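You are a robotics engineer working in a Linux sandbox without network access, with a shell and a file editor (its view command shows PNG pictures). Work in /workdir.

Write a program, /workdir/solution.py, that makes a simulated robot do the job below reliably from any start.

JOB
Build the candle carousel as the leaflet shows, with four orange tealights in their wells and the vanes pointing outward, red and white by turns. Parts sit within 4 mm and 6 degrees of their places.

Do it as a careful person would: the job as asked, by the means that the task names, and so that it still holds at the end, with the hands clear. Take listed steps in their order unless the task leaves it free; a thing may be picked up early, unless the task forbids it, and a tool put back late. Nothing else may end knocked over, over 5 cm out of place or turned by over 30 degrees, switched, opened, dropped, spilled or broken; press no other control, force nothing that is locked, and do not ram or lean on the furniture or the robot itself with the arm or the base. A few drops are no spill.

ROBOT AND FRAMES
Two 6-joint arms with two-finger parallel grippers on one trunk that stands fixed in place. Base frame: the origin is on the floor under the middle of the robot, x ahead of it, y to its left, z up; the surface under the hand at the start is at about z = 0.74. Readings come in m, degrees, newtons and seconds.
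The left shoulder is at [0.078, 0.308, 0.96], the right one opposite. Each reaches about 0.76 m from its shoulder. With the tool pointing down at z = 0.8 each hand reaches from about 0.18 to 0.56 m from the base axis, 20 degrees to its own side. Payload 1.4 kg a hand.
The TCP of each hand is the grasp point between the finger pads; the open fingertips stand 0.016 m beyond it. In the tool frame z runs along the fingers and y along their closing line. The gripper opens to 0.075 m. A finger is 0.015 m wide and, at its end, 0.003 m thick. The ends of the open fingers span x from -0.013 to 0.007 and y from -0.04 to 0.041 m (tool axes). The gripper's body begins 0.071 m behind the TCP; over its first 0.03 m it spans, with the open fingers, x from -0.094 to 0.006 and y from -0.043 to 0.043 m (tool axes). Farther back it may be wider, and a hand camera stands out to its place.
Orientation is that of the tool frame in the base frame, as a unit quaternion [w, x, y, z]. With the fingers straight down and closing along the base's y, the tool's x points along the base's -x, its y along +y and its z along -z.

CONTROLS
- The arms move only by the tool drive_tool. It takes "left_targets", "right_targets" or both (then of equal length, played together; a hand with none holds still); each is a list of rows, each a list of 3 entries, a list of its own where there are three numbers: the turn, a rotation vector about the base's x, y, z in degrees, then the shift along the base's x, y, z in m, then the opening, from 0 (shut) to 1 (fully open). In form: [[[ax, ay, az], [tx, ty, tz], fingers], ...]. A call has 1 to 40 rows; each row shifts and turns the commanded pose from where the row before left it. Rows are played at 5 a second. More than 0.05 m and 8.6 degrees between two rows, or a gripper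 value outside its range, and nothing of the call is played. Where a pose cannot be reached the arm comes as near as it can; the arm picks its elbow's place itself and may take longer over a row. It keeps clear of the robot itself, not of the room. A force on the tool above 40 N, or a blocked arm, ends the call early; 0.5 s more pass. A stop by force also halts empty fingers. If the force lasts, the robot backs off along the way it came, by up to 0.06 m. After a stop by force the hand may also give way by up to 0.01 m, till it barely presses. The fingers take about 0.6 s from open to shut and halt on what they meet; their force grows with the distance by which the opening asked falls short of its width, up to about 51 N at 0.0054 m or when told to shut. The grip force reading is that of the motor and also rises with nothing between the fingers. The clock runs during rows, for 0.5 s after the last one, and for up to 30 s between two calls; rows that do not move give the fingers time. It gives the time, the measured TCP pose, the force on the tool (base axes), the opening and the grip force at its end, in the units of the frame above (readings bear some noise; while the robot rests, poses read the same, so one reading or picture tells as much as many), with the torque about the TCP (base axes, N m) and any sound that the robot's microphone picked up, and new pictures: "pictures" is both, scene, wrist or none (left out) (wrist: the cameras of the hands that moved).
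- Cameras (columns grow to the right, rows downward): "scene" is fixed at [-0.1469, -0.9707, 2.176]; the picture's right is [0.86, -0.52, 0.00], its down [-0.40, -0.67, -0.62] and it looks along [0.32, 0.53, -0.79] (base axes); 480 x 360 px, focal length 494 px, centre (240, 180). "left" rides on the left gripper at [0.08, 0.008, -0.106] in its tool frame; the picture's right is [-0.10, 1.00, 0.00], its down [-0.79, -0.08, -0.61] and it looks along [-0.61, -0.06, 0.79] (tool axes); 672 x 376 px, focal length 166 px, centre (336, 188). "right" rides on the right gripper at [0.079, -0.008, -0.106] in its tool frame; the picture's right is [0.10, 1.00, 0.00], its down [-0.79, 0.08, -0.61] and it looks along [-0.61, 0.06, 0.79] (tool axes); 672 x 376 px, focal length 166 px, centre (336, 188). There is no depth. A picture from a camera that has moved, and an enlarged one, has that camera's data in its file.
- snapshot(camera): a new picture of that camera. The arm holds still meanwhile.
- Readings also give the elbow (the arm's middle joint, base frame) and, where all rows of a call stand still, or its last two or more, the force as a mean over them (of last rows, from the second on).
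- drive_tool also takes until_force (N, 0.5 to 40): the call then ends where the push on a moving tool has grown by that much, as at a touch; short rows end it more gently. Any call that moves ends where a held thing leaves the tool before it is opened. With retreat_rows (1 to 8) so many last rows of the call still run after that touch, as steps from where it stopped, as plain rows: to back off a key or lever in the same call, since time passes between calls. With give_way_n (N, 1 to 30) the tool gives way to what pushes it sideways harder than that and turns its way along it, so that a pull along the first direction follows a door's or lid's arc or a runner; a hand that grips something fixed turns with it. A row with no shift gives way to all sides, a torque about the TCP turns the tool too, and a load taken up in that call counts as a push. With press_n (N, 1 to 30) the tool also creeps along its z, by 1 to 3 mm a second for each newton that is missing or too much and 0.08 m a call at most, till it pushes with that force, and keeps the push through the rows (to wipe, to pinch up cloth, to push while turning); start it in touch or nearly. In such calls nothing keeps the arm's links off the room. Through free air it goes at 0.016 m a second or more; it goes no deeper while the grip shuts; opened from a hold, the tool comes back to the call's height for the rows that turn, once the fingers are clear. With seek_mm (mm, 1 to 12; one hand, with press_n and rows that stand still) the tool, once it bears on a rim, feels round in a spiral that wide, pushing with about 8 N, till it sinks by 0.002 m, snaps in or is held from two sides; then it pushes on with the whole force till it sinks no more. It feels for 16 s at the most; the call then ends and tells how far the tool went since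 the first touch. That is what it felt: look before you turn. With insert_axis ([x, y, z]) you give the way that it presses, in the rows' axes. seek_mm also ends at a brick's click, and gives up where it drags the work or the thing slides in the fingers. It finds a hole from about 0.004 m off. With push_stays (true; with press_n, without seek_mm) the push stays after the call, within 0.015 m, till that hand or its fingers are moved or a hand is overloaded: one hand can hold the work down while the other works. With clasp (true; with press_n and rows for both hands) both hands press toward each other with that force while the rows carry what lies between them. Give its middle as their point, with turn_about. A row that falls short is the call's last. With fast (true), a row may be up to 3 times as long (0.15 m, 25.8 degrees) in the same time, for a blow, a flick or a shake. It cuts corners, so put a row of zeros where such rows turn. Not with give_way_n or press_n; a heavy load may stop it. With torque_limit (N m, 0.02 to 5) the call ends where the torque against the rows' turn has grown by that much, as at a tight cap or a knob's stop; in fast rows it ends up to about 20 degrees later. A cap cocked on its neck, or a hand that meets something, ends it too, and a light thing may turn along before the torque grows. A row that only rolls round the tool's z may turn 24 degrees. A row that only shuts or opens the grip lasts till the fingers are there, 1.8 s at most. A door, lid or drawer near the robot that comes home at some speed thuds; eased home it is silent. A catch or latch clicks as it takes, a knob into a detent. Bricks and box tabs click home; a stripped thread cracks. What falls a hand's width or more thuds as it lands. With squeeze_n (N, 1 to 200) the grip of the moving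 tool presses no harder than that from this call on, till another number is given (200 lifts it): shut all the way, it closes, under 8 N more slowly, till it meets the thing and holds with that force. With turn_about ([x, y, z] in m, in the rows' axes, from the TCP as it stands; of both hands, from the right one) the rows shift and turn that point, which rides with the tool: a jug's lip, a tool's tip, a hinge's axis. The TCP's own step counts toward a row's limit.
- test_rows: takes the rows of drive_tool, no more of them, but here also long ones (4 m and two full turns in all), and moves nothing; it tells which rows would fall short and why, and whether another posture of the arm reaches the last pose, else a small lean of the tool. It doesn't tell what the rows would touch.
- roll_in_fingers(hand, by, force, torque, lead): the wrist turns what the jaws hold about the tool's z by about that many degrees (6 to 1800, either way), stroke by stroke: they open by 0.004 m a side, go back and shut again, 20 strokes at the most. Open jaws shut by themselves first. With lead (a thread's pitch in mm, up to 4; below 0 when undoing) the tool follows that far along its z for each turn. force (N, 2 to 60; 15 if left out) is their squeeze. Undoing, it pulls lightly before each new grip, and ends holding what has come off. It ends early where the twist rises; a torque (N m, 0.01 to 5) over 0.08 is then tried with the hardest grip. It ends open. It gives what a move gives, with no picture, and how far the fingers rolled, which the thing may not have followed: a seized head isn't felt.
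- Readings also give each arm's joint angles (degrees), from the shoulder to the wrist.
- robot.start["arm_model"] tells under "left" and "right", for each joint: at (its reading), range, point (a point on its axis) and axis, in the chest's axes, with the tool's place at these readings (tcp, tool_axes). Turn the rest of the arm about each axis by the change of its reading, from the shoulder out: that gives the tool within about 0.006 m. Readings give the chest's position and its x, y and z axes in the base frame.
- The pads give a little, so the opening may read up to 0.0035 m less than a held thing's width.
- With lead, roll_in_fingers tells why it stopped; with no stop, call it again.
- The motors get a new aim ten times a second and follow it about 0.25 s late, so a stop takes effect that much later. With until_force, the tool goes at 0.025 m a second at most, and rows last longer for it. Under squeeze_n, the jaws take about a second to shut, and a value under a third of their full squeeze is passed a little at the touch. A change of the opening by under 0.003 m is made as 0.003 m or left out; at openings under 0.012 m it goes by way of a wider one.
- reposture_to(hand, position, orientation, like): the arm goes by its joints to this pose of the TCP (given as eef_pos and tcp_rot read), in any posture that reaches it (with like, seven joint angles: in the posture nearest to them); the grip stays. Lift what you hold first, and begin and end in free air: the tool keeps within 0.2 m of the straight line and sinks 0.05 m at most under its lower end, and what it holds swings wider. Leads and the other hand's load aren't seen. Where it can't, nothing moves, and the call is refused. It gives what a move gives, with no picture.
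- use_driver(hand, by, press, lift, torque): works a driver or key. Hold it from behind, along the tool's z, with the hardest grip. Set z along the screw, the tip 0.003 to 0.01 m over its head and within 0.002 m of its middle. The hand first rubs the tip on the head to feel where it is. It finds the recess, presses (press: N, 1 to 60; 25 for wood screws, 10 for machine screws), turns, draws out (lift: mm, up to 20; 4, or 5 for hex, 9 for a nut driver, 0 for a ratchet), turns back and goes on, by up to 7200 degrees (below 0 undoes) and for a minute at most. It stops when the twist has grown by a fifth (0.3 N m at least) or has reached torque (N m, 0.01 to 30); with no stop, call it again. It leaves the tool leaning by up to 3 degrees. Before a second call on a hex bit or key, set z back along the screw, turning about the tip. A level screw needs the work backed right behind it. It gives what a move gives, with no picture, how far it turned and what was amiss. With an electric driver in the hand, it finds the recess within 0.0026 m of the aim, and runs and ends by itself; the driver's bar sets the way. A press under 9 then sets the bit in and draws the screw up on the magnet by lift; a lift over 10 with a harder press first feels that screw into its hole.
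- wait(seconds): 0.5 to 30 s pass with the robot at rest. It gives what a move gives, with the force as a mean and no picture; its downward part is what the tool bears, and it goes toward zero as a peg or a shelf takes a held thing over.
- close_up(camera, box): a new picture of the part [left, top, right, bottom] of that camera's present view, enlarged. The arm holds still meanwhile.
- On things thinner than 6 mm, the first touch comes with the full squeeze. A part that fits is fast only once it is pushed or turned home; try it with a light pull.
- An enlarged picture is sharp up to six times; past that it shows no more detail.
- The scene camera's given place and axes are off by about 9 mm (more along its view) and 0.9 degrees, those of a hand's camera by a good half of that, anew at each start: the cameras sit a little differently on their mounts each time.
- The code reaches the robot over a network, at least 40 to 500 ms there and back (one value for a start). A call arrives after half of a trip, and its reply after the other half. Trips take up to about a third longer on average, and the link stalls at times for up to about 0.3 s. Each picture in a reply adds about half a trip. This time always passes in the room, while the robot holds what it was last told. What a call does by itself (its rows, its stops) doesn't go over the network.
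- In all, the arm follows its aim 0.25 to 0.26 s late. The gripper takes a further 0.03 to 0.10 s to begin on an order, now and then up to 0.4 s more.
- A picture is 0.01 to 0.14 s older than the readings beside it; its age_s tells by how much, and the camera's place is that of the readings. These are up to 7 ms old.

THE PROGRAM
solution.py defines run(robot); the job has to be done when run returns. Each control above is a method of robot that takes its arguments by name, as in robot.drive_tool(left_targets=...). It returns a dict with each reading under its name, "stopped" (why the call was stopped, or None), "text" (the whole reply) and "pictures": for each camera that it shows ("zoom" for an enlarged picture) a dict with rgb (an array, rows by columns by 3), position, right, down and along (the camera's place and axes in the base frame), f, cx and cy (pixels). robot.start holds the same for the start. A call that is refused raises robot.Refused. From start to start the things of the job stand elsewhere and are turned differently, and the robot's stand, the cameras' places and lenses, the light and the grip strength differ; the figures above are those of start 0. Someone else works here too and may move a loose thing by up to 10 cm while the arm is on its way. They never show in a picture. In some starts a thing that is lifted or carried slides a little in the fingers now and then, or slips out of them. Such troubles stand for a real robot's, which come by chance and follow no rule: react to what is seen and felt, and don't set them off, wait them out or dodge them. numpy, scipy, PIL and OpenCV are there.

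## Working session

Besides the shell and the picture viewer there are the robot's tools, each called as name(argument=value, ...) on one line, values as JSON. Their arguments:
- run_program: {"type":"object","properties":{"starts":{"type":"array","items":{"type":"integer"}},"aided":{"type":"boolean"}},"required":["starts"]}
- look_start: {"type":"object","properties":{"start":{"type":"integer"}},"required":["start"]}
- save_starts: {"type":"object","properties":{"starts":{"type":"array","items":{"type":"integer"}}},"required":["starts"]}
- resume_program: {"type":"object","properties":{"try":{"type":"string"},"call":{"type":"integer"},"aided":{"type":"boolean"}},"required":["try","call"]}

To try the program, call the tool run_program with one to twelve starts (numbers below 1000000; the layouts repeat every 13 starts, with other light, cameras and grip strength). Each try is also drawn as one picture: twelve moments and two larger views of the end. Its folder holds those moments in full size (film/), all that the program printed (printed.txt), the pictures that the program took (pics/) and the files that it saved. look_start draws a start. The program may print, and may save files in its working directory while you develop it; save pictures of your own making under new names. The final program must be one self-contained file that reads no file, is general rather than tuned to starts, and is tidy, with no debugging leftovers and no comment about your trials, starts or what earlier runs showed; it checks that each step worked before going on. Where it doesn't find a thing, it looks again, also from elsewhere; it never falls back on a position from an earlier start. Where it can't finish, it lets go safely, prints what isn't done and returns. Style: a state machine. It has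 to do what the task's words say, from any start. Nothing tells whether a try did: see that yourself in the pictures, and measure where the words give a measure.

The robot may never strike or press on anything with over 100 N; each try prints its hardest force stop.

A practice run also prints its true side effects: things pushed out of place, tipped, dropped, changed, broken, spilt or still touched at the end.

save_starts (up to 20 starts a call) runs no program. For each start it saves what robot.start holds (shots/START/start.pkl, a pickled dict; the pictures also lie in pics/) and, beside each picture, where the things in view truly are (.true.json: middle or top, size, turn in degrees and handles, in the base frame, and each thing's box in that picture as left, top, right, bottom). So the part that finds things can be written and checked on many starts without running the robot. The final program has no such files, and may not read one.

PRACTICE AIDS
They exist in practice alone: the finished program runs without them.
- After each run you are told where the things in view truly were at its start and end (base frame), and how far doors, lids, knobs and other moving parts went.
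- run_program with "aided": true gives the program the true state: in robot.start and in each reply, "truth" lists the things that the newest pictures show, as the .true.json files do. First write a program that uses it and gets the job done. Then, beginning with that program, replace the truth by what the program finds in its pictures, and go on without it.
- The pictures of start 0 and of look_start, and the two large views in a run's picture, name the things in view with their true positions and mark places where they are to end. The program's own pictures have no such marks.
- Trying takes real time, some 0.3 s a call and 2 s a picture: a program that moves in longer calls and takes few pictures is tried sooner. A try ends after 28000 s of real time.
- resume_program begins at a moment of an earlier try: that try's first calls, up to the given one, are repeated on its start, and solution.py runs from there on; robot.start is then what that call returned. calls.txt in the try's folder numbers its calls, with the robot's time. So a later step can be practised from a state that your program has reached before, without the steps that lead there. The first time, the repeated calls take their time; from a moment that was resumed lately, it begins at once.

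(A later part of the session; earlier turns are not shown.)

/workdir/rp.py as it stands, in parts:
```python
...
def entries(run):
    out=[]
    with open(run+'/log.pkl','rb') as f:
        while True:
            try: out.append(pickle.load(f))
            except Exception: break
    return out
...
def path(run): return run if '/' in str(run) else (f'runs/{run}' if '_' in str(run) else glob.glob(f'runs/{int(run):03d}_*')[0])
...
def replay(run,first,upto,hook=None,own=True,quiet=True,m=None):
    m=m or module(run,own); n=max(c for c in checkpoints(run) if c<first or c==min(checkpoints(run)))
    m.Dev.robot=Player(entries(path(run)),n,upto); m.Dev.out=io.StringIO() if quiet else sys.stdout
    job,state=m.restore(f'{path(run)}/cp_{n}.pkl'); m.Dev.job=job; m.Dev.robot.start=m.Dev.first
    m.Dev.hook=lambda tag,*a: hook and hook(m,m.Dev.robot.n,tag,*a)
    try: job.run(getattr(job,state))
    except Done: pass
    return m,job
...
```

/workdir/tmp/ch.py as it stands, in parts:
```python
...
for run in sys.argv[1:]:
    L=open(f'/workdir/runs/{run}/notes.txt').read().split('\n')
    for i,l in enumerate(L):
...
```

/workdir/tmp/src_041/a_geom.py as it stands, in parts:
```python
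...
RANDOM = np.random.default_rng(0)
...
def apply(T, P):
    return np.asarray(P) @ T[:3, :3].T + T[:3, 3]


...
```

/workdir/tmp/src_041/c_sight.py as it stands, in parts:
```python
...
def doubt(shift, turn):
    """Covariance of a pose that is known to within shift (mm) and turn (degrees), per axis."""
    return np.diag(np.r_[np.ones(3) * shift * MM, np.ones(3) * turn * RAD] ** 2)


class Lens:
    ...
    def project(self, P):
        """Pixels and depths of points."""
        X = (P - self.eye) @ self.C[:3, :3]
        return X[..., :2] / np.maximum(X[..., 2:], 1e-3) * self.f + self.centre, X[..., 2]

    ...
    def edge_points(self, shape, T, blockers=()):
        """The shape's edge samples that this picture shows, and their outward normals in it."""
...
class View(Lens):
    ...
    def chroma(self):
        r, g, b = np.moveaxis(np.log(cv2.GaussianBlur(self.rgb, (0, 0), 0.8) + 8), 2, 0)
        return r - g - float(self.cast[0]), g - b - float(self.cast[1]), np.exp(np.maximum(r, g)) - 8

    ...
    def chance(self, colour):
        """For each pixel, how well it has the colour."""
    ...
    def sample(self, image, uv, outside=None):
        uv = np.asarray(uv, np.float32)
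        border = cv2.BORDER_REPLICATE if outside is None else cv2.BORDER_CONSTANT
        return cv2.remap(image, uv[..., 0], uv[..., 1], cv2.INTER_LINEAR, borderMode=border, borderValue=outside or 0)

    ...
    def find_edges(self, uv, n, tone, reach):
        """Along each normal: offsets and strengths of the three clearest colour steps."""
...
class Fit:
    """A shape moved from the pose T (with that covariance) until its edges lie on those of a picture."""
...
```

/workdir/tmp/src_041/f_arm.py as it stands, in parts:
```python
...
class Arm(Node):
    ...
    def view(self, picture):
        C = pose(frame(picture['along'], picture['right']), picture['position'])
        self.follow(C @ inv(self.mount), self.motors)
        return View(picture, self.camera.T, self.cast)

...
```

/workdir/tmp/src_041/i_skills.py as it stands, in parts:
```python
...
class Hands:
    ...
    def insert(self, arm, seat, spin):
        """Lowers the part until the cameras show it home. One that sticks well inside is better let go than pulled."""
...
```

```bash
cd /workdir && cat rp.py | head -90; cat > tmp/w3.py <<'EOF'
import sys; sys.path.insert(0,'/workdir')
from rp import *
E=entries(path('041_start4099'))
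for i in range(314,330):
    e=E[i]
    r=e[-1] if isinstance(e,(tuple,list)) else e
    if isinstance(r,dict):
        tr=r.get('truth')
        s=''
        if tr:
            for t in (tr if isinstance(tr,list) else tr.get('things',[])):
                if any(k in str(t.get('name')) for k in ('base','spindle')): s+=f" | {t.get('name')} {t.get('middle') or t.get('top')} {t.get('turn')}"
        print(i,e[0] if isinstance(e,(tuple,list)) else '',r.get('left_eef_pos'),r.get('left_wrist_force'),s[:300])
EOF
./py tmp/w3.py; ./py rp.py 041_start4099 318,320,322,323 over
```

```text
"""Offline replay: rp.replay(run, upto, hook) runs the try's own solution.py on its log."""
from dev import *
import io,os
class Done(BaseException): pass
def entries(run):
    out=[]
    with open(run+'/log.pkl','rb') as f:
        while True:
            try: out.append(pickle.load(f))
            except Exception: break
    return out
def dec(rep):
    rep=dict(rep); rep['pictures']={c:{**p,'rgb':cv2.imdecode(p['rgb'],1)[...,::-1].copy()} for c,p in rep['pictures'].items()}; return rep
class Refused(Exception): pass
class Player:
    Refused=Refused
    def __init__(s,L,n,upto): s.L={e[0]:e for e in L}; s.n=n; s.upto=upto; s.truth={}; s.last={}; s.start=dec(L[0][3])
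    def __getattr__(s,name):
        if name.startswith('_'): raise AttributeError(name)
        def call(**k):
            s.n+=1
            if s.n>s.upto or s.n>max(s.L): raise Done()
            if s.n not in s.L: raise Refused('replayed')
            e=s.L[s.n]
            if e[1]!=name: print('DESYNC',s.n,e[1],name); raise Done()
            rep=dec(e[3]); s.last=rep
            if rep.get('truth'): s.truth=rep['truth']
            return rep
        return call
def path(run): return run if '/' in str(run) else (f'runs/{run}' if '_' in str(run) else glob.glob(f'runs/{int(run):03d}_*')[0])
def module(run,own=True):
    import types
    m=types.ModuleType('sol'); sys.modules['sol']=m
    exec(compile(open(path(run)+'/solution.py' if own else 'solution.py').read(),'solution.py','exec'),m.__dict__); return m
def checkpoints(run): return sorted(int(os.path.basename(f)[3:-4]) for f in glob.glob(path(run)+'/cp_*.pkl'))
def replay(run,first,upto,hook=None,own=True,quiet=True,m=None):
    m=m or module(run,own); n=max(c for c in checkpoints(run) if c<first or c==min(checkpoints(run)))
    m.Dev.robot=Player(entries(path(run)),n,upto); m.Dev.out=io.StringIO() if quiet else sys.stdout
    job,state=m.restore(f'{path(run)}/cp_{n}.pkl'); m.Dev.job=job; m.Dev.robot.start=m.Dev.first
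    m.Dev.hook=lambda tag,*a: hook and hook(m,m.Dev.robot.n,tag,*a)
    try: job.run(getattr(job,state))
    except Done: pass
    return m,job
def overlays(run,calls,own=True):
    ims={}
    def hook(m,n,tag,*a):
        if n in calls and tag in('measure','fit','inspect','track','find'):
            fr=sys._getframe(3); view=fr.f_locals.get('view'); sc=m.Dev.job.scene
            ims[n]=(view,[(t.shape,t.T) for t in sc.things if t.known]+[(m.jaws(x.width),x.T) for x in sc.arms],view.C.copy())
    for n in calls:
        if n not in ims: m,job=replay(run,n,max(c for c in calls if c<n+25),hook,own)
    out=[]
    for n in calls:
        if n not in ims: continue
        view,items,C=ims[n]; view.C=C; im=np.clip(view.rgb,0,255).astype(np.uint8).copy()
        for k,it in enumerate(items):
            _,P,uv,nn,tone,ol=view.edge_points(*it,[b for b in items if b is not it])
            for p in uv: cv2.circle(im,tuple(int(x) for x in p*16),14,[(0,255,0),(0,255,255),(255,0,255),(0,0,255)][k%4],-1,cv2.LINE_AA,4)
        out.append((n,im))
    return out
if __name__=='__main__':
    run=sys.argv[1]; calls=[int(x) for x in sys.argv[2].split(',')]; mode=sys.argv[3] if len(sys.argv)>3 else 'over'
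    if mode=='raw':
        L={e[0]:e for e in entries(path(run))}; out=[(n,list(dec(L[n][3])['pictures'].values())[0]['rgb']) for n in calls]
    else: out=overlays(run,calls)
    k=len(out); show([i for n,i in out],1 if k==1 else 2 if k<=6 else 3,1.0 if k<=6 else 0.7,[str(n) for n,i in out])
```

View /workdir/tmp/m.png

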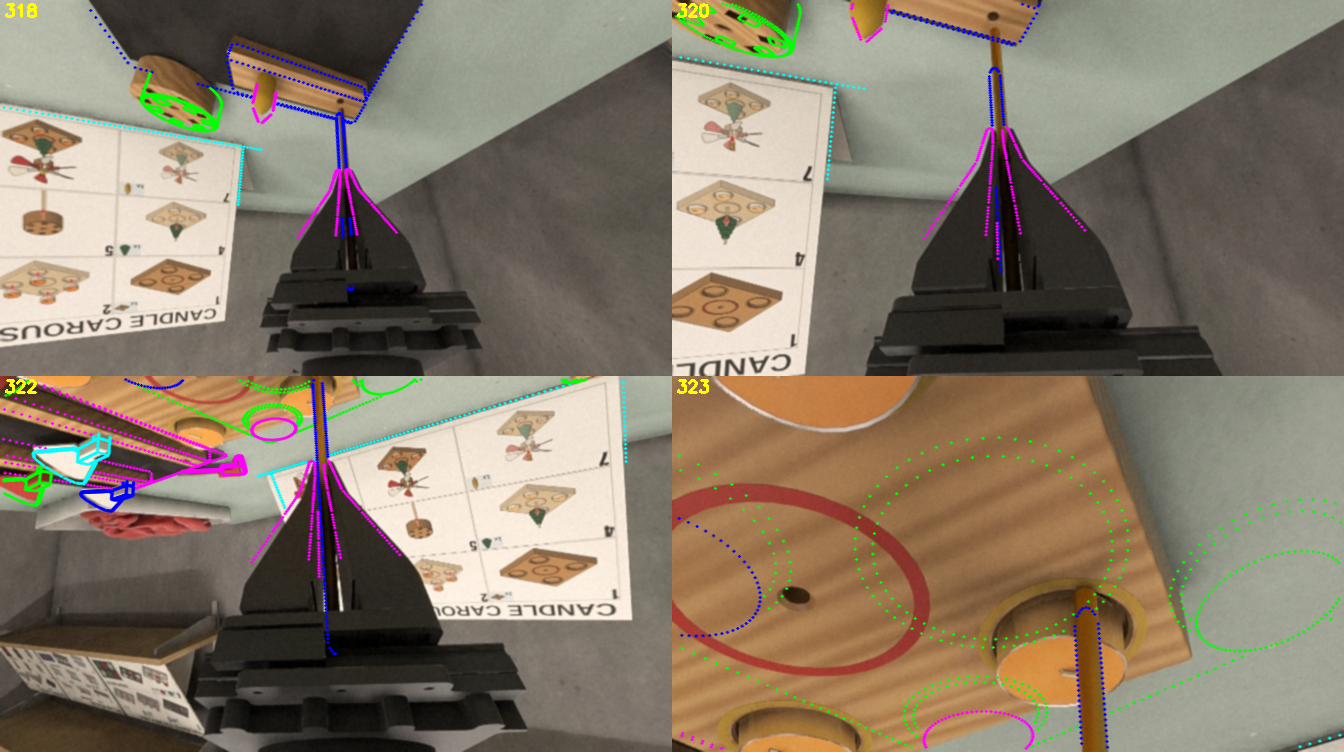

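```bash
cd /workdir && cat > tmp/w3.py <<'EOF'
import sys; sys.path.insert(0,'/workdir')
from rp import *
E={e[0]:e for e in entries(path('041_start4099'))}
for i in [278,280,*range(314,330)]:
    r=E[i][3]
    tr=r.get('truth'); s=''
    if tr:
        L=tr if isinstance(tr,list) else [t for v in tr.values() for t in (v if isinstance(v,list) else [v])]
        for t in L:
            if isinstance(t,dict) and any(k in str(t.get('name',t.get('thing'))) for k in ('base','spindle')): s+=' | '+str({k:v for k,v in t.items() if k in('name','thing','middle','top','turn','tilt')})
    print(i,E[i][1],r.get('left_eef_pos'),r.get('left_wrist_force'),s[:400])
print(str(E[320][3].get('truth'))[:600])
EOF
./py tmp/w3.py
```

```text
278 drive_tool [0.4209, 0.1594, 0.8166] [-0.4, 0.4, -0.4]  | {'name': 'carousel base', 'tilt': 0} | {'name': 'spindle', 'tilt': 1} | {'name': 'spindle board', 'tilt': 0}
280 close_up None None  | {'name': 'carousel base', 'tilt': 0} | {'name': 'spindle', 'tilt': 1} | {'name': 'spindle board', 'tilt': 0}
314 drive_tool [0.5514, 0.4863, 0.8398] [-7.5, -3.1, 1.1]  | {'name': 'carousel base', 'tilt': 0} | {'name': 'spindle', 'tilt': 1} | {'name': 'spindle board', 'tilt': 0}
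315 drive_tool [0.5501, 0.4861, 0.8392] [-1.9, -0.8, -1.2]  | {'name': 'carousel base', 'tilt': 0} | {'name': 'spindle', 'tilt': 1} | {'name': 'spindle board', 'tilt': 0}
316 drive_tool [0.5501, 0.4851, 0.8391] [1.4, 0.0, -0.3]  | {'name': 'carousel base', 'tilt': 0} | {'name': 'spindle', 'tilt': 1} | {'name': 'spindle board', 'tilt': 0}
317 drive_tool [0.5488, 0.4845, 0.8715] [2.3, 0.2, 0.0]  | {'name': 'carousel base', 'tilt': 0} | {'name': 'spindle', 'tilt': 1} | {'name': 'spindle board', 'tilt': 0}
318 close_up None None  | {'name': 'carousel base', 'tilt': 0} | {'name': 'spindle', 'tilt': 1} | {'name': 'spindle board', 'tilt': 0}
319 drive_tool [0.5488, 0.4846, 0.8716] [1.0, 0.3, -0.5]  | {'name': 'carousel base', 'tilt': 0} | {'name': 'spindle', 'tilt': 1} | {'name': 'spindle board', 'tilt': 0}
320 close_up None None  | {'name': 'carousel base', 'tilt': 0} | {'name': 'spindle', 'tilt': 1} | {'name': 'spindle board', 'tilt': 0}
321 drive_tool [0.4799, 0.1311, 0.8532] [-0.9, 3.5, 1.6]  | {'name': 'carousel base', 'tilt': 0} | {'name': 'spindle', 'tilt': 11} | {'name': 'spindle board', 'tilt': 0}
322 close_up None None  | {'name': 'carousel base', 'tilt': 0} | {'name': 'spindle', 'tilt': 11} | {'name': 'spindle board', 'tilt': 0}
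323 close_up None None  | {'name': 'carousel base', 'tilt': 0} | {'name': 'spindle', 'tilt': 11} | {'name': 'spindle board', 'tilt': 0}
324 close_up None None  | {'name': 'carousel base', 'tilt': 0} | {'name': 'spindle', 'tilt': 11} | {'name': 'spindle board', 'tilt': 0}
325 drive_tool [0.4797, 0.131, 0.8533] [-0.8, 2.9, 0.9]  | {'name': 'carousel base', 'tilt': 0} | {'name': 'spindle', 'tilt': 11}
326 close_up None None  | {'name': 'carousel base', 'tilt': 0} | {'name': 'spindle', 'tilt': 11}
327 close_up None None  | {'name': 'carousel base', 'tilt': 0} | {'name': 'spindle', 'tilt': 11}
328 close_up None None  | {'name': 'carousel base', 'tilt': 0} | {'name': 'spindle', 'tilt': 11}
329 close_up None None  | {'name': 'carousel base', 'tilt': 0} | {'name': 'spindle', 'tilt': 11}
[{'name': 'carousel base', 'centre': [0.475, 0.121, 0.753], 'size': [0.164, 0.164, 0.026], 'yaw': 96.0, 'tilt': 0, 'foot_top_z': [0.74, 0.766]}, {'name': 'spindle', 'centre': [0.55, 0.482, 0.858], 'size': [0.006, 0.006, 0.15], 'yaw': -88.0, 'tilt': 1, 'foot_top_z': [0.783, 0.933]}, {'name': 'wooden tree', 'centre': [0.335, 0.206, 0.758], 'size': [0.046, 0.046, 0.076], 'yaw': -11.0, 'tilt': 106, 'foot_top_z': [0.725, 0.79]}, {'name': 'vane hub', 'centre': [0.606, 0.328, 0.761], 'size': [0.057, 0.058, 0.03], 'yaw': -158.0, 'tilt': 12, 'foot_top_z': [0.738, 0.783]}, {'name': 'finial', 'centre': [
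```

```bash
cd /workdir && cat > tmp/w4.py <<'EOF'
import glob,re,collections
tot=0;runs=0
for f in sorted(glob.glob('runs/0*/notes.txt')):
    run=f.split('/')[1]
    L=[(int(p[0]),int(p[2])) for p in (l.split() for l in open(f)) if len(p)>2 and p[1]=='ends']
    if not L: continue
    runs+=1; tot+=len(L)
    big=[x for x in L if abs(x[1])>2]
    if big: print(run,len(L),big)
print(runs,tot)
EOF
./py tmp/w4.py; sed -n 1,242p src/c_sight.py
```

```text
030_start1304 15 [(276, -14)]
032_start1405 13 [(282, -15)]
032_start1408 13 [(319, -5), (321, -22)]
032_start1409 15 [(346, 6)]
033_start1511 17 [(314, -5)]
036_start2022 13 [(271, -6)]
039_start4050 21 [(273, -4)]
040_start4009 13 [(259, -5)]
041_start4073 13 [(254, -8)]
041_start4086 13 [(294, -3)]
041_start4099 20 [(320, 28), (322, -20), (326, 22), (328, -23), (334, -9)]
69 1043


# ---------------------------------------------------------------- pictures

def ramp(x, a, b):
    return np.clip((x - a) / (b - a), 0, 1)


def doubt(shift, turn):
    """Covariance of a pose that is known to within shift (mm) and turn (degrees), per axis."""
    return np.diag(np.r_[np.ones(3) * shift * MM, np.ones(3) * turn * RAD] ** 2)


class Lens:
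    """A pinhole camera at the pose C."""

    def __init__(self, C, f, size, centre=None):
        self.C, self.f, self.size = C, f, np.array(size)
        self.centre = (self.size / 2 if centre is None else np.array(centre)) - 0.5

    @property
    def eye(self):
        return self.C[:3, 3]

    def project(self, P):
        """Pixels and depths of points."""
        X = (P - self.eye) @ self.C[:3, :3]
        return X[..., :2] / np.maximum(X[..., 2:], 1e-3) * self.f + self.centre, X[..., 2]

    def rays(self, uv):
        xy = (np.asarray(uv, float) - self.centre) / self.f
        return unit(np.concatenate([xy, np.ones(xy.shape[:-1] + (1,))], -1) @ self.C[:3, :3].T)

    def on_level(self, uv, z):
        """Where the pixels' rays meet the level plane at height z."""
        d = self.rays(uv)
        return self.eye + d * ((z - self.eye[2]) / np.minimum(d[..., 2:], -1e-3))

    def inside(self, uv, margin=0):
        return ((uv >= margin) & (uv <= self.size - 1 - margin)).all(-1)

    def silhouette(self, pieces, T):
        mask = np.zeros(self.size[::-1], np.uint8)
        for corners in pieces:
            uv, depth = self.project(apply(T, corners))
            if depth.min() > 0.004:
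                cv2.fillConvexPoly(mask, cv2.convexHull((np.clip(uv, -2e4, 2e4) * 8).astype(np.int32)), 1, shift=3)
        return mask

    def edge_points(self, shape, T, blockers=()):
        """The shape's edge samples that this picture shows, and their outward normals in it."""
        eye = apply(inv(T), self.eye)
        P, along, out, tone, facing, outline = shape.edges(eye)
        X = apply(T, P)
        uv, depth = self.project(X)
        index = np.flatnonzero(facing & (depth > 0.02) & self.inside(uv, 3))
        index = index[~shape.hides(P[index], eye)]
        for other, B in blockers:
            B = inv(B)
            index = index[~other.hides(apply(B, X[index]), apply(B, self.eye), 0.6 * MM)]
        t = self.project(apply(T, P[index] + 1e-4 * along[index]))[0] - uv[index]
        broadside = np.linalg.norm(t, axis=1) * depth[index] / self.f > 2e-5
        index, t = index[broadside], unit(t[broadside])
        n = np.column_stack([t[:, 1], -t[:, 0]])
        away = self.project(apply(T, P[index] + 1e-4 * out[index]))[0] - uv[index]
        n *= np.where((n * away).sum(1) < 0, -1, 1)[:, None]
        return index, P[index], uv[index], n, tone[index], outline[index]

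    def towards(self, point, pixel, half, plumb=False):
        """A small camera at the same place with the point in its middle, where a pixel is that wide.
        If it is plumb, it shows level things undistorted."""
        C = pose(frame(-EZ, EX) if plumb else frame(point - self.eye, self.C[:3, 0]), self.eye)
        X = apply(inv(C), point)
        return Lens(C, X[2] / pixel, (2 * half + 1, 2 * half + 1), half + 0.5 - X[:2] / pixel)


class View(Lens):
    """One picture; cast is its camera's colour cast, as red over green and green over blue."""

    UNSEEN = 0.3
    TABLE_TINT = np.array([-0.06, 0.06])

    def __init__(self, picture, C, cast=(0, 0)):
        super().__init__(C, picture['f'], picture['rgb'].shape[1::-1], (picture['cx'], picture['cy']))
        self.rgb = cv2.GaussianBlur(picture['rgb'].astype(np.float32), (0, 0), 0.7)
        self.cast, self.maps = cast, {}

    def chroma(self):
        r, g, b = np.moveaxis(np.log(cv2.GaussianBlur(self.rgb, (0, 0), 0.8) + 8), 2, 0)
        return r - g - float(self.cast[0]), g - b - float(self.cast[1]), np.exp(np.maximum(r, g)) - 8

    def table_cast(self, P):
        """The colour cast, taken from a grid of points most of which lie on the pale table top."""
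        rg, gb, light = (self.sample(x, self.project(P)[0], 0) for x in self.chroma())
        tints, tint = np.stack([rg, gb], -1)[(light > 100) & (light < 245)], self.TABLE_TINT
        for window in (0.25, 0.12, 0.06):
            near = tints[np.abs(tints - tint).max(1) < window]
            tint = np.median(near, axis=0) if len(near) else tint
        return self.cast + tint - self.TABLE_TINT

    def chance(self, colour):
        """For each pixel, how well it has the colour."""
        if not self.maps:
            rg, gb, light = self.chroma()
            grey = ramp(np.abs(gb - 0.05), 0.16, 0.11) * ramp(rg, 0.17, 0.11)
            warm = ramp(rg + gb, 0.24, 0.36) * ramp(rg - gb, 0.35, 0.2)
            self.maps = {'red': ramp(rg - gb, 0.2, 0.4) * ramp(rg, 0.3, 0.45),
                         'green': ramp(rg, -0.17, -0.28),
                         'wood': warm * ramp(gb, 0.75, 0.6) * ramp(light, 30, 50),
                         'wax': warm * ramp(light + 60 * ramp(rg, 0.32, 0.42), 150, 195) * ramp(rg, 0.03, 0.08),
                         'brass': ramp(gb, 0.5, 0.7),
                         'white': np.maximum(grey * ramp(rg, -0.04, -0.01) * ramp(light, 100, 135),
                                             ramp(self.rgb[..., 0], 238, 250) * ramp(self.rgb[..., 2], 205, 220)),
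                         'black': ramp(light, 120, 95) * ramp(np.abs(rg) + np.abs(gb), 0.35, 0.25)}
        return self.maps[colour]

    def sample(self, image, uv, outside=None):
        uv = np.asarray(uv, np.float32)
        border = cv2.BORDER_REPLICATE if outside is None else cv2.BORDER_CONSTANT
        return cv2.remap(image, uv[..., 0], uv[..., 1], cv2.INTER_LINEAR, borderMode=border, borderValue=outside or 0)

    def field(self, colour, P, masks):
        """The colour's chance at a grid of points; undecided where the picture doesn't show them."""
        chance = self.chance(colour).copy()
        for pieces, T in masks:
            chance[self.silhouette(pieces, T) > 0] = self.UNSEEN
        uv = self.project(P)[0]
        rows, columns = np.array(uv.shape[:2]) // 2
        stride = np.linalg.norm(uv[rows, columns] - uv[rows, columns - 1])
        return self.sample(cv2.GaussianBlur(chance, (0, 0), np.clip(0.4 * stride, 0.3, 6)), uv, self.UNSEEN)

    def find_edges(self, uv, n, tone, reach):
        """Along each normal: offsets and strengths of the three clearest colour steps."""
        pitch = max(0.5, reach / 16)
        s = np.arange(-reach - 2 * pitch, reach + 2.5 * pitch, pitch)
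        line = uv[:, None] + s[:, None] * n[:, None]
        side = np.column_stack([n[:, 1], -n[:, 0]])[:, None] * 1.3
        profile = sum(self.sample(self.rgb, line + k * side) for k in (-1, 0, 1)) / 3
        drop = (profile[:, :-2] - profile[:, 2:]) / (0.4 * profile[:, 1:-1].mean(2, keepdims=True) + 30)
        drop /= min(2 * pitch, 2.0)
        grey = drop.mean(2)
        plain = np.sqrt(grey ** 2 + 1.5 * ((drop - grey[..., None]) ** 2).sum(2))
        score = np.where((tone == 0)[:, None], plain, np.einsum('nsc,nc->ns', drop, TONE_WAYS[tone]))
        a, b, c = score[:, :-2], score[:, 1:-1], score[:, 2:]
        peak = np.where((b > a) & (b >= c) & (b > 0.015), b, 0)
        offset = s[2:-2] + pitch * np.clip(0.5 * (c - a) / (2 * b - a - c + 1e-9), -0.5, 0.5)
        best = np.argsort(-peak, axis=1)[:, :3]
        return np.take_along_axis(offset, best, 1), np.take_along_axis(peak, best, 1)


class Fit:
    """A shape moved from the pose T (with that covariance) until its edges lie on those of a picture."""

    def __init__(self, view, shape, T, covariance, blockers=()):
        self.view, self.T, self.covariance = view, T, covariance
        self.support, self.shown = 0.0, 0.0
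        middle = apply(T, shape.middle)
        self.range = np.linalg.norm(middle - view.eye)
        scale = view.f / self.range
        across = np.eye(3) - np.outer(*[unit(middle - view.eye)] * 2)
        shifting, turning = np.trace(across @ covariance[:3, :3]), np.trace(covariance[3:, 3:])
        slack = math.sqrt(shifting / 2 + turning * shape.radius ** 2 / 4)
        finest = max(2.5, 0.5 * MM * scale)
        reach = np.clip(2.5 * slack * scale, 1.5 * finest, 40)
        shown = view.edge_points(shape, T, blockers)[1]
        size = np.linalg.norm(shown - shown.mean(0), axis=1).mean() if len(shown) > 9 else shape.radius
        self.vague = block_diag(np.outer(*[(middle - view.eye) * (0.001 + shape.vague / size)] * 2), np.zeros((3, 3)))
        prior = block_diag(np.linalg.inv(covariance + self.vague), (0.3 + 0.06 * MM * scale) ** -2)
        grow = 0.0
        for reach in np.geomspace(reach, finest, int(math.log(reach / finest) / 0.6) + 2):
            _, P, uv, n, tone, outline = view.edge_points(shape, self.T, blockers)
            if outline.sum() < 10:
                return
            offset, strength = view.find_edges(uv, n, tone, reach)
            target = (uv * n).sum(1)[:, None] + offset
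            trust = strength ** 2 / (strength + 0.08) / (strength[:, :1] + 1e-6) * np.where(outline, 1.0, 0.5)[:, None]
            density = min(1.0, 120 / len(P), shape.step * MM * scale / 3)
            for spread in np.maximum(reach * np.array([0.7, 0.5, 0.35, 0.25]), 0.6):
                X = apply(self.T, P)
                uv, depth = view.project(X)
                miss = target - ((uv * n).sum(1) + grow * outline)[:, None]
                share = trust / (1 + (miss / spread) ** 2) ** 2
                share *= share / (share.sum(1, keepdims=True) + 1e-9) * density / max(spread, 0.8) ** 2
                g = np.column_stack([n * view.f, -((uv - view.centre) * n).sum(1)]) / depth[:, None] @ view.C[:3, :3].T
                J = np.column_stack([g, np.cross(X - self.T[:3, 3], g), outline])
                info, pull = (J.T * share.sum(1)) @ J, J.T @ (share * miss).sum(1)
                step = np.linalg.solve(info + prior, pull + prior @ np.r_[gap(self.T, T), -grow])
                self.T, grow = nudged(self.T, step), grow + step[6]
        met = ((np.abs(miss) < 0.48 * finest) & (strength > 0.025)).any(1) & outline
        self.support = met.sum() / outline.sum()
        self.shown = outline.sum() * shape.step * MM / (2 * math.pi * min(shape.radius, 0.035))
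        self.weigh(info, pull - info @ step, prior[6, 6], grow, shape)

    def weigh(self, info, pull, stiffness, grow, shape):
        """Sums the picture up as: rows @ (the step from T to the true pose) = values, within noise."""
        lean = info[:6, 6] / (info[6, 6] + stiffness)
        info, pull = info[:6, :6] - np.outer(lean, info[6, :6]), pull[:6] - lean * (pull[6] - stiffness * grow)
        gains, ways = np.linalg.eigh(info)
        root = np.sqrt(np.maximum(gains, 1e-3))
        self.rows = root[:, None] * ways.T
        self.values = ways.T @ pull / root * (gains > 1)
        lever = carry(self.T[:3, 3] - apply(self.T, shape.middle))
        flaw = doubt(0.08, 0.1 + 0.1 * MM / shape.radius / RAD) + self.vague
        self.noise = np.eye(6) + self.rows @ lever @ flaw @ lever.T @ self.rows.T
        gain = self.covariance @ self.rows.T @ np.linalg.inv(self.rows @ self.covariance @ self.rows.T + self.noise)
        self.covariance = self.covariance - gain @ self.rows @ self.covariance


class Match:
    """Compares silhouettes of a kind of thing with its colour round one point of a picture."""

    def __init__(self, view, kind, point, masks, play=0.0):
        self.kind = kind
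        half, play = int(1.3 * kind.span / kind.pixel) + 4, int(play * kind.span / kind.pixel)
        self.lens, self.wide = (view.towards(point, kind.pixel, size, kind.level) for size in (half, half + play))
        self.middle = np.array([half, half])
        grid = np.stack(np.meshgrid(*map(np.arange, self.wide.size)), -1)
        self.field = view.field(kind.colour, view.eye + 0.3 * self.wide.rays(grid), masks)

    def best(self, T):
        """The best likeness of the silhouette at T within the play, and the pixel where it is found."""
        mask = self.lens.silhouette(self.kind.patch, T)
        band = cv2.dilate(mask, np.ones((5, 5), np.uint8)) - mask
        kernel = (mask / (mask.sum() + 1) - band / (band.sum() + 1)).astype(np.float32)
        _, likeness, _, at = cv2.minMaxLoc(cv2.matchTemplate(self.field, kernel, cv2.TM_CCORR))
        return likeness, self.middle + at

    def guesses(self, floor, count):
        """The likeliest poses in which the thing may lie on a floor of that height."""
        found, kind = [], self.kind
        for R, rise in kind.lies:
            likeness, uv = self.best(pose(R, self.lens.on_level(self.middle, floor + rise) - R @ kind.heart))
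            found.append((likeness, pose(R, self.wide.on_level(uv, floor + rise) - R @ kind.heart)))
        chosen = []
        for likeness, T in sorted(found, key=lambda f: -f[0])[:12 * count]:
            if likeness > 0.25 and all(kind.turn_between(T, other) > 28 * RAD for other in chosen):
                chosen.append(T)
        return chosen[:count]


def likeness(view, kind, T, masks):
    return Match(view, kind, apply(T, kind.heart), masks).best(T)[0]
```

```bash
cd /workdir && cat > tmp/w5.py <<'EOF'
import sys; sys.path.insert(0,'/workdir')
from rp import *
def probe(run,calls):
    for n in calls:
        def hook(m,k,tag,*a):
            if tag=='ends' and k==n:
                L=sys._getframe(3).f_locals; P=L['P']; v=L['votes']; view=L['view']
                br=view.sample(view.chance('brass'),L['within'][None])[0]
                light=view.sample(view.chroma()[2],L['within'][None])[0]
                z=P[:,2]*1e3
                print(run,n,'slide',a[0],'reach',round(L['reach'],1))
                for lo in range(-30,180,10):
                    s=(z>=lo)&(z<lo+10)
                    if s.any(): print(f'   {lo:4d}: n{s.sum():3d} vote {v[s].mean():5.2f} brass {br[s].mean():4.2f} light {light[s].mean():4.0f} px {L["uv"][s].mean(0).round()}')
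        replay(run,n,n,hook)
probe(sys.argv[1],[int(x) for x in sys.argv[2].split(',')])
EOF
./py tmp/w5.py 041_start4099 320,326; ./py tmp/w5.py 032_start1408 321; ./py rp.py 041_start4099 320 raw
```

```text
041_start4099 320 slide 28 reach 2.5
    -20: n  4 vote -0.73 brass 0.02 light   88 px [318.  14.]
    -10: n 14 vote -0.75 brass 0.11 light  133 px [319.  23.]
      0: n 12 vote -0.47 brass 0.53 light  121 px [320.  36.]
     10: n 14 vote -0.50 brass 0.50 light  130 px [321.  50.]
     20: n 14 vote -0.50 brass 0.50 light  131 px [322.  65.]
     30: n 14 vote -0.50 brass 0.50 light  126 px [323.  81.]
     40: n 12 vote -0.50 brass 0.50 light  122 px [324.  96.]
     50: n 14 vote -0.50 brass 0.50 light  125 px [325. 112.]
     60: n  4 vote -0.50 brass 0.50 light  123 px [326. 124.]
     90: n  4 vote  0.00 brass 0.00 light   26 px [324. 192.]
    100: n  6 vote -0.83 brass 0.00 light   26 px [325. 208.]
    110: n  8 vote -0.39 brass 0.11 light   29 px [328. 230.]
    120: n  7 vote -1.00 brass 0.00 light   59 px [328. 254.]
    130: n  1 vote -1.00 brass 0.00 light   69 px [328. 269.]
041_start4099 326 slide 22 reach 2.5
    -10: n  3 vote -0.76 brass 0.24 light   95 px [232. 243.]
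      0: n 12 vote -0.17 brass 0.75 light   96 px [242. 257.]
     10: n 14 vote -0.45 brass 0.55 light  138 px [254. 285.]
     20: n 14 vote -0.20 brass 0.58 light  143 px [267. 315.]
     30: n 14 vote -0.45 brass 0.55 light  149 px [281. 346.]
     40: n  4 vote -0.23 brass 0.77 light  138 px [296. 365.]
032_start1408 321 slide -22 reach 2.5
    -20: n 14 vote  1.00 brass 1.00 light  105 px [323.  12.]
    -10: n 14 vote  1.00 brass 1.00 light  112 px [324.  25.]
      0: n 12 vote  1.00 brass 1.00 light  119 px [324.  38.]
     10: n 14 vote  1.00 brass 1.00 light  126 px [325.  51.]
     20: n 14 vote  1.00 brass 1.00 light  133 px [326.  66.]
     30: n 14 vote  1.00 brass 1.00 light  137 px [326.  82.]
     40: n 12 vote  0.99 brass 0.99 light  130 px [327.  97.]
     50: n 14 vote  0.99 brass 0.99 light  120 px [327. 113.]
     60: n 12 vote  0.98 brass 0.98 light  109 px [328. 130.]
    100: n  5 vote  0.27 brass 0.27 light   19 px [338. 213.]
    110: n  7 vote  0.15 brass 0.15 light   17 px [339. 234.]
    120: n  9 vote  0.14 brass 0.14 light   14 px [329. 258.]
    130: n  4 vote -1.00 brass 0.00 light   92 px [327. 282.]
```

```bash
cd /workdir && cat > tmp/w6.py <<'EOF'
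import sys; sys.path.insert(0,'/workdir')
from rp import *
def new(m,sc,view,rod):
    blockers=sc.blockers(rod)
    T=m.Fit(view,rod.shape,rod.T,m.doubt(1,2),blockers).T
    _, P, uv, n, tone, _ = view.edge_points(m.SHAFT, T, blockers)
    if len(P)<10: return None
    reach = max(2.5, 0.8 * m.MM * view.f / np.linalg.norm(rod.middle - view.eye))
    offset, strength = view.find_edges(uv, n, tone, reach)
    within = view.project(m.apply(T, P * (0.5, 0.5, 1)))[0]
    votes = ((np.abs(offset) < 0.7 * reach) & (strength > 0.025)).any(1) - 1
    votes = votes + view.sample(view.chance('brass'), within[None])[0]
    sc_=lambda s: votes[np.abs(P[:, 2] / m.MM - 75 - s) < 73.5].sum() - 0.5 * max(abs(s), 2*s*T[2,2])
    s=max(range(-30,31),key=sc_)
    return s, round(float(sc_(s))), round(float((T[:3,3]-rod.T[:3,3])@T[:3,2]*1e3),1)
for run in sys.argv[1:]:
    L=[(int(p[0]),int(p[2])) for p in (l.split() for l in open(f'runs/{run}/notes.txt')) if len(p)>2 and p[1]=='ends']
    out={}
    def hook(m,k,tag,*a):
        if tag=='ends':
            F=sys._getframe(3).f_locals
            state=m.RANDOM.bit_generator.state
            out[k]=(a[0],new(m,F['self'],F['view'],F['rod']))
    n=L[0][0]
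    while n:
        try: replay(run,n,L[-1][0],hook)
        except Exception as e: print('err',e)
        out.setdefault(n,None)
        n=next((k for k,_ in L if k not in out),None)
    print(run,out,flush=True)
EOF
timeout 560 ./py tmp/w6.py 041_start4099 030_start1304 032_start1405 032_start1408 032_start1409 033_start1511 036_start2022 039_start4050 040_start4009 041_start4073 041_start4086 040_start4005 039_start4004 041_start4060
```

```text
SETBACK 329 the place for the spindle is not where it was
041_start4099 {320: (28, (-1, 99, -0.3)), 322: (-20, (-20, 95, -0.1)), 326: (22, (-1, 56, -0.3)), 328: (-23, (-22, 49, -0.2)), 334: (-9, (-9, 117, -0.1)), 335: (-1, (-2, 38, -0.0)), 337: (0, (0, 40, -0.2)), 338: (-1, (-1, 26, -0.3)), 346: (0, (0, 46, -0.3)), 347: (-1, (-1, 48, -0.1)), 353: (0, (0, 47, -0.2)), 354: (-1, (-1, 48, -0.1)), 357: (0, (0, 47, -0.2)), 358: (-1, (-1, 48, -0.2)), 361: (0, (0, 47, -0.1)), 362: (-1, (-1, 48, -0.2)), 368: (0, (0, 56, -0.3)), 369: (0, (0, 85, -0.0)), 372: (0, (0, 169, -0.0)), 373: (0, (0, 130, -0.1))}
spindle seated, stop
030_start1304 {276: (-14, (-13, 105, -0.3)), 279: (-1, (-1, 106, 0.1)), 280: (-1, (-1, 32, -0.5)), 282: (0, (0, 33, 0.4)), 283: (-1, (-1, 20, -0.5)), 288: (0, (0, 49, 0.4)), 289: (-1, (-1, 54, -0.3)), 296: (0, (-1, 52, 0.2)), 297: (-1, (-1, 56, -0.3)), 300: (0, (-1, 50, -0.1)), 301: (-1, (-1, 54, -0.3)), 307: (0, (0, 76, -0.1)), 308: (0, (0, 85, 0.0)), 311: (0, (0, 169, -0.5)), 312: (0, (0, 164, 0.4))}
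032_start1405 {282: (-15, (-15, 90, -0.5)), 285: (-1, (-1, 104, -0.2)), 286: (-1, (-1, 26, -0.5)), 288: (-1, (-1, 34, -0.4)), 289: (-1, (-1, 20, -0.4)), 295: (0, (0, 42, -0.3)), 296: (-1, (-1, 46, -0.4)), 302: (-1, (-1, 46, -0.3)), 303: (-1, (-1, 52, -0.3)), 310: (0, (0, 80, -0.1)), 311: (0, (0, 89, 0.4)), 314: (0, (0, 172, -0.1)), 315: (0, (0, 172, 0.1))}
032_start1408 {319: (-5, (-5, 83, -0.2)), 321: (-22, (-22, 112, -0.3)), 322: (-1, (0, 56, -0.5)), 324: (0, (0, 61, 0.4)), 325: (-1, (-1, 48, -0.5)), 331: (0, (0, 45, 0.2)), 332: (-1, (-1, 48, -0.5)), 336: (0, (-1, 46, 0.2)), 337: (-1, (-1, 50, -0.5)), 342: (0, (0, 92, -0.0)), 343: (1, (0, 109, 1.2)), 346: (0, (0, 168, -0.4)), 347: (1, (1, 169, 0.1))}
032_start1409 {346: (6, (6, 47, -0.2)), 348: (-1, (-1, 69, -0.1)), 349: (-1, (-1, 30, -0.5)), 351: (0, (0, 43, -0.4)), 352: (-1, (-1, 20, -0.5)), 357: (0, (0, 42, 0.0)), 358: (-1, (-1, 50, -0.2)), 365: (0, (0, 48, 0.2)), 366: (-1, (-1, 54, -0.2)), 369: (0, (0, 47, 0.1)), 370: (-1, (-1, 58, -0.4)), 375: (0, (0, 59, -0.0)), 376: (0, (0, 48, -0.0)), 379: (0, (0, 167, -0.0)), 380: (0, (0, 170, 0.2))}
033_start1511 {314: (-5, (-5, 84, -0.2)), 316: (-1, (-1, 93, -0.1)), 317: (-1, (-1, 30, -0.2)), 319: (-1, (-1, 32, -0.0)), 320: (-1, (-1, 20, -0.4)), 326: (0, (-1, 52, 0.1)), 327: (-1, (-1, 50, -0.3)), 330: (0, (-1, 50, 0.0)), 331: (-1, (-1, 50, -0.3)), 334: (-1, (-1, 50, -0.1)), 335: (-1, (-1, 48, -0.3)), 338: (-1, (-1, 54, -0.2)), 339: (-1, (-2, 50, -0.3)), 345: (0, (0, 67, -0.1)), 346: (0, (0, 72, -0.0)), 349: (0, (0, 143, 0.6)), 350: (0, (0, 132, 0.4))}
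036_start2022 {271: (-6, (-6, 85, -0.2)), 273: (-1, (-3, 87, -0.0)), 274: (-1, (-1, 38, -0.2)), 276: (0, (-1, 38, -0.1)), 277: (-1, (-1, 30, -0.4)), 283: (0, (-1, 48, -0.2)), 284: (0, (-1, 48, -0.2)), 287: (0, (-1, 48, -0.1)), 288: (-1, (-1, 46, -0.2)), 293: (0, (0, 62, -0.1)), 294: (0, (0, 67, -0.0)), 297: (0, (0, 170, 0.0)), 298: (0, (0, 172, 0.2))}
039_start4050 {273: (-4, (-2, 87, -1.0)), 275: (-1, (-1, 88, 0.0)), 276: (-1, (-1, 32, -0.2)), 278: (0, (0, 34, -0.2)), 279: (-1, (-1, 22, -0.3)), 284: (0, (0, 45, 0.1)), 285: (-1, (-1, 48, -0.1)), 295: (0, (0, 52, -0.1)), 296: (-1, (-1, 54, -0.1)), 299: (0, (0, 51, -0.1)), 300: (-1, (-1, 54, -0.3)), 303: (0, (0, 51, -0.1)), 304: (-1, (0, 51, -0.3)), 312: (0, (0, 68, -0.1)), 313: (0, (0, 67, -0.0)), 319: (0, (0, 68, -0.1)), 320: (0, (0, 71, -0.0)), 324: (0, (0, 66, -0.1)), 325: (0, (0, 70, -0.0)), 328: (0, (0, 172, -0.0)), 329: (0, (0, 171, 0.1))}
040_start4009 {259: (-5, (-4, 82, -0.3)), 261: (-1, (-1, 93, -0.1)), 262: (-1, (0, 31, -0.3)), 264: (0, (0, 31, -0.0)), 265: (-1, (-1, 22, -0.3)), 268: (0, (0, 44, 0.1)), 269: (-1, (-1, 48, -0.1)), 273: (0, (0, 47, 0.1)), 274: (-1, (-1, 52, -0.1)), 281: (0, (0, 66, -0.0)), 282: (0, (0, 63, -0.0)), 285: (0, (0, 168, -0.2)), 286: (1, (0, 164, -0.0))}
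041_start4073 {254: (-8, (-7, 90, -0.4)), 257: (-1, (-1, 95, -0.0)), 258: (-1, (-1, 32, -0.4)), 260: (0, (-1, 58, -1.3)), 261: (-2, (-1, 22, -0.2)), 265: (-1, (0, 55, -1.1)), 266: (-2, (-1, 48, -0.4)), 269: (-2, (0, 53, -1.0)), 270: (-2, (-1, 50, -0.4)), 276: (0, (0, 71, -0.1)), 277: (0, (0, 79, 1.2)), 280: (0, (0, 170, -0.3)), 281: (0, (0, 150, -0.0))}
041_start4086 {267: (-2, (-2, 84, -0.2)), 269: (-2, (-2, 88, -0.2)), 270: (-1, (-1, 34, -0.3)), 272: (0, (-1, 58, -0.1)), 273: (-1, (-1, 24, -0.3)), 276: (-1, (-1, 72, 0.0)), 277: (-1, (-1, 46, -0.2)), 280: (-1, (-1, 80, -0.2)), 281: (-1, (-1, 52, -0.2)), 289: (0, (0, 61, -0.2)), 290: (0, (0, 63, -0.0)), 293: (0, (0, 171, -0.3)), 294: (-3, (-3, 140, -0.0))}
040_start4005 {238: (-1, (-1, 86, -0.1)), 240: (-1, (-1, 88, -0.0)), 241: (-1, (-1, 28, -0.2)), 243: (-1, (0, 32, -0.5)), 244: (-1, (-1, 20, -0.2)), 248: (0, (-1, 46, -0.1)), 249: (-1, (-1, 46, -0.0)), 255: (0, (-1, 50, -0.2)), 256: (-1, (-2, 53, -0.0)), 266: (0, (0, 57, -0.3)), 267: (0, (0, 61, 0.1)), 270: (0, (0, 172, 0.3)), 271: (0, (0, 172, 0.2))}
039_start4004 {294: (-2, (-2, 78, -0.1)), 296: (-1, (-1, 80, -0.1)), 297: (-1, (-1, 28, -0.2)), 299: (0, (0, 31, -0.3)), 300: (-1, (-1, 18, -0.2)), 303: (0, (0, 43, -0.2)), 304: (-1, (-1, 44, -0.1)), 310: (0, (0, 49, -0.1)), 311: (-1, (-1, 52, -0.1)), 316: (0, (0, 49, -0.1)), 317: (-1, (-1, 52, -0.1)), 323: (0, (0, 61, -0.2)), 324: (0, (0, 51, -0.0)), 327: (0, (0, 172, 0.1)), 328: (-2, (-2, 168, 0.9))}
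041_start4060 {281: (-1, (-1, 86, -0.1)), 283: (-1, (-1, 84, -0.1)), 284: (-1, (-1, 32, -0.3)), 286: (-1, (0, 86, -0.0)), 287: (-1, (-1, 24, -0.4)), 293: (0, (0, 85, 0.2)), 294: (-1, (-1, 46, -0.2)), 298: (0, (-1, 86, 0.1)), 299: (-1, (-1, 52, -0.1)), 305: (0, (0, 58, -0.1)), 306: (0, (0, 60, -0.0)), 309: (0, (0, 170, -0.1)), 310: (0, (0, 115, -0.0))}
```

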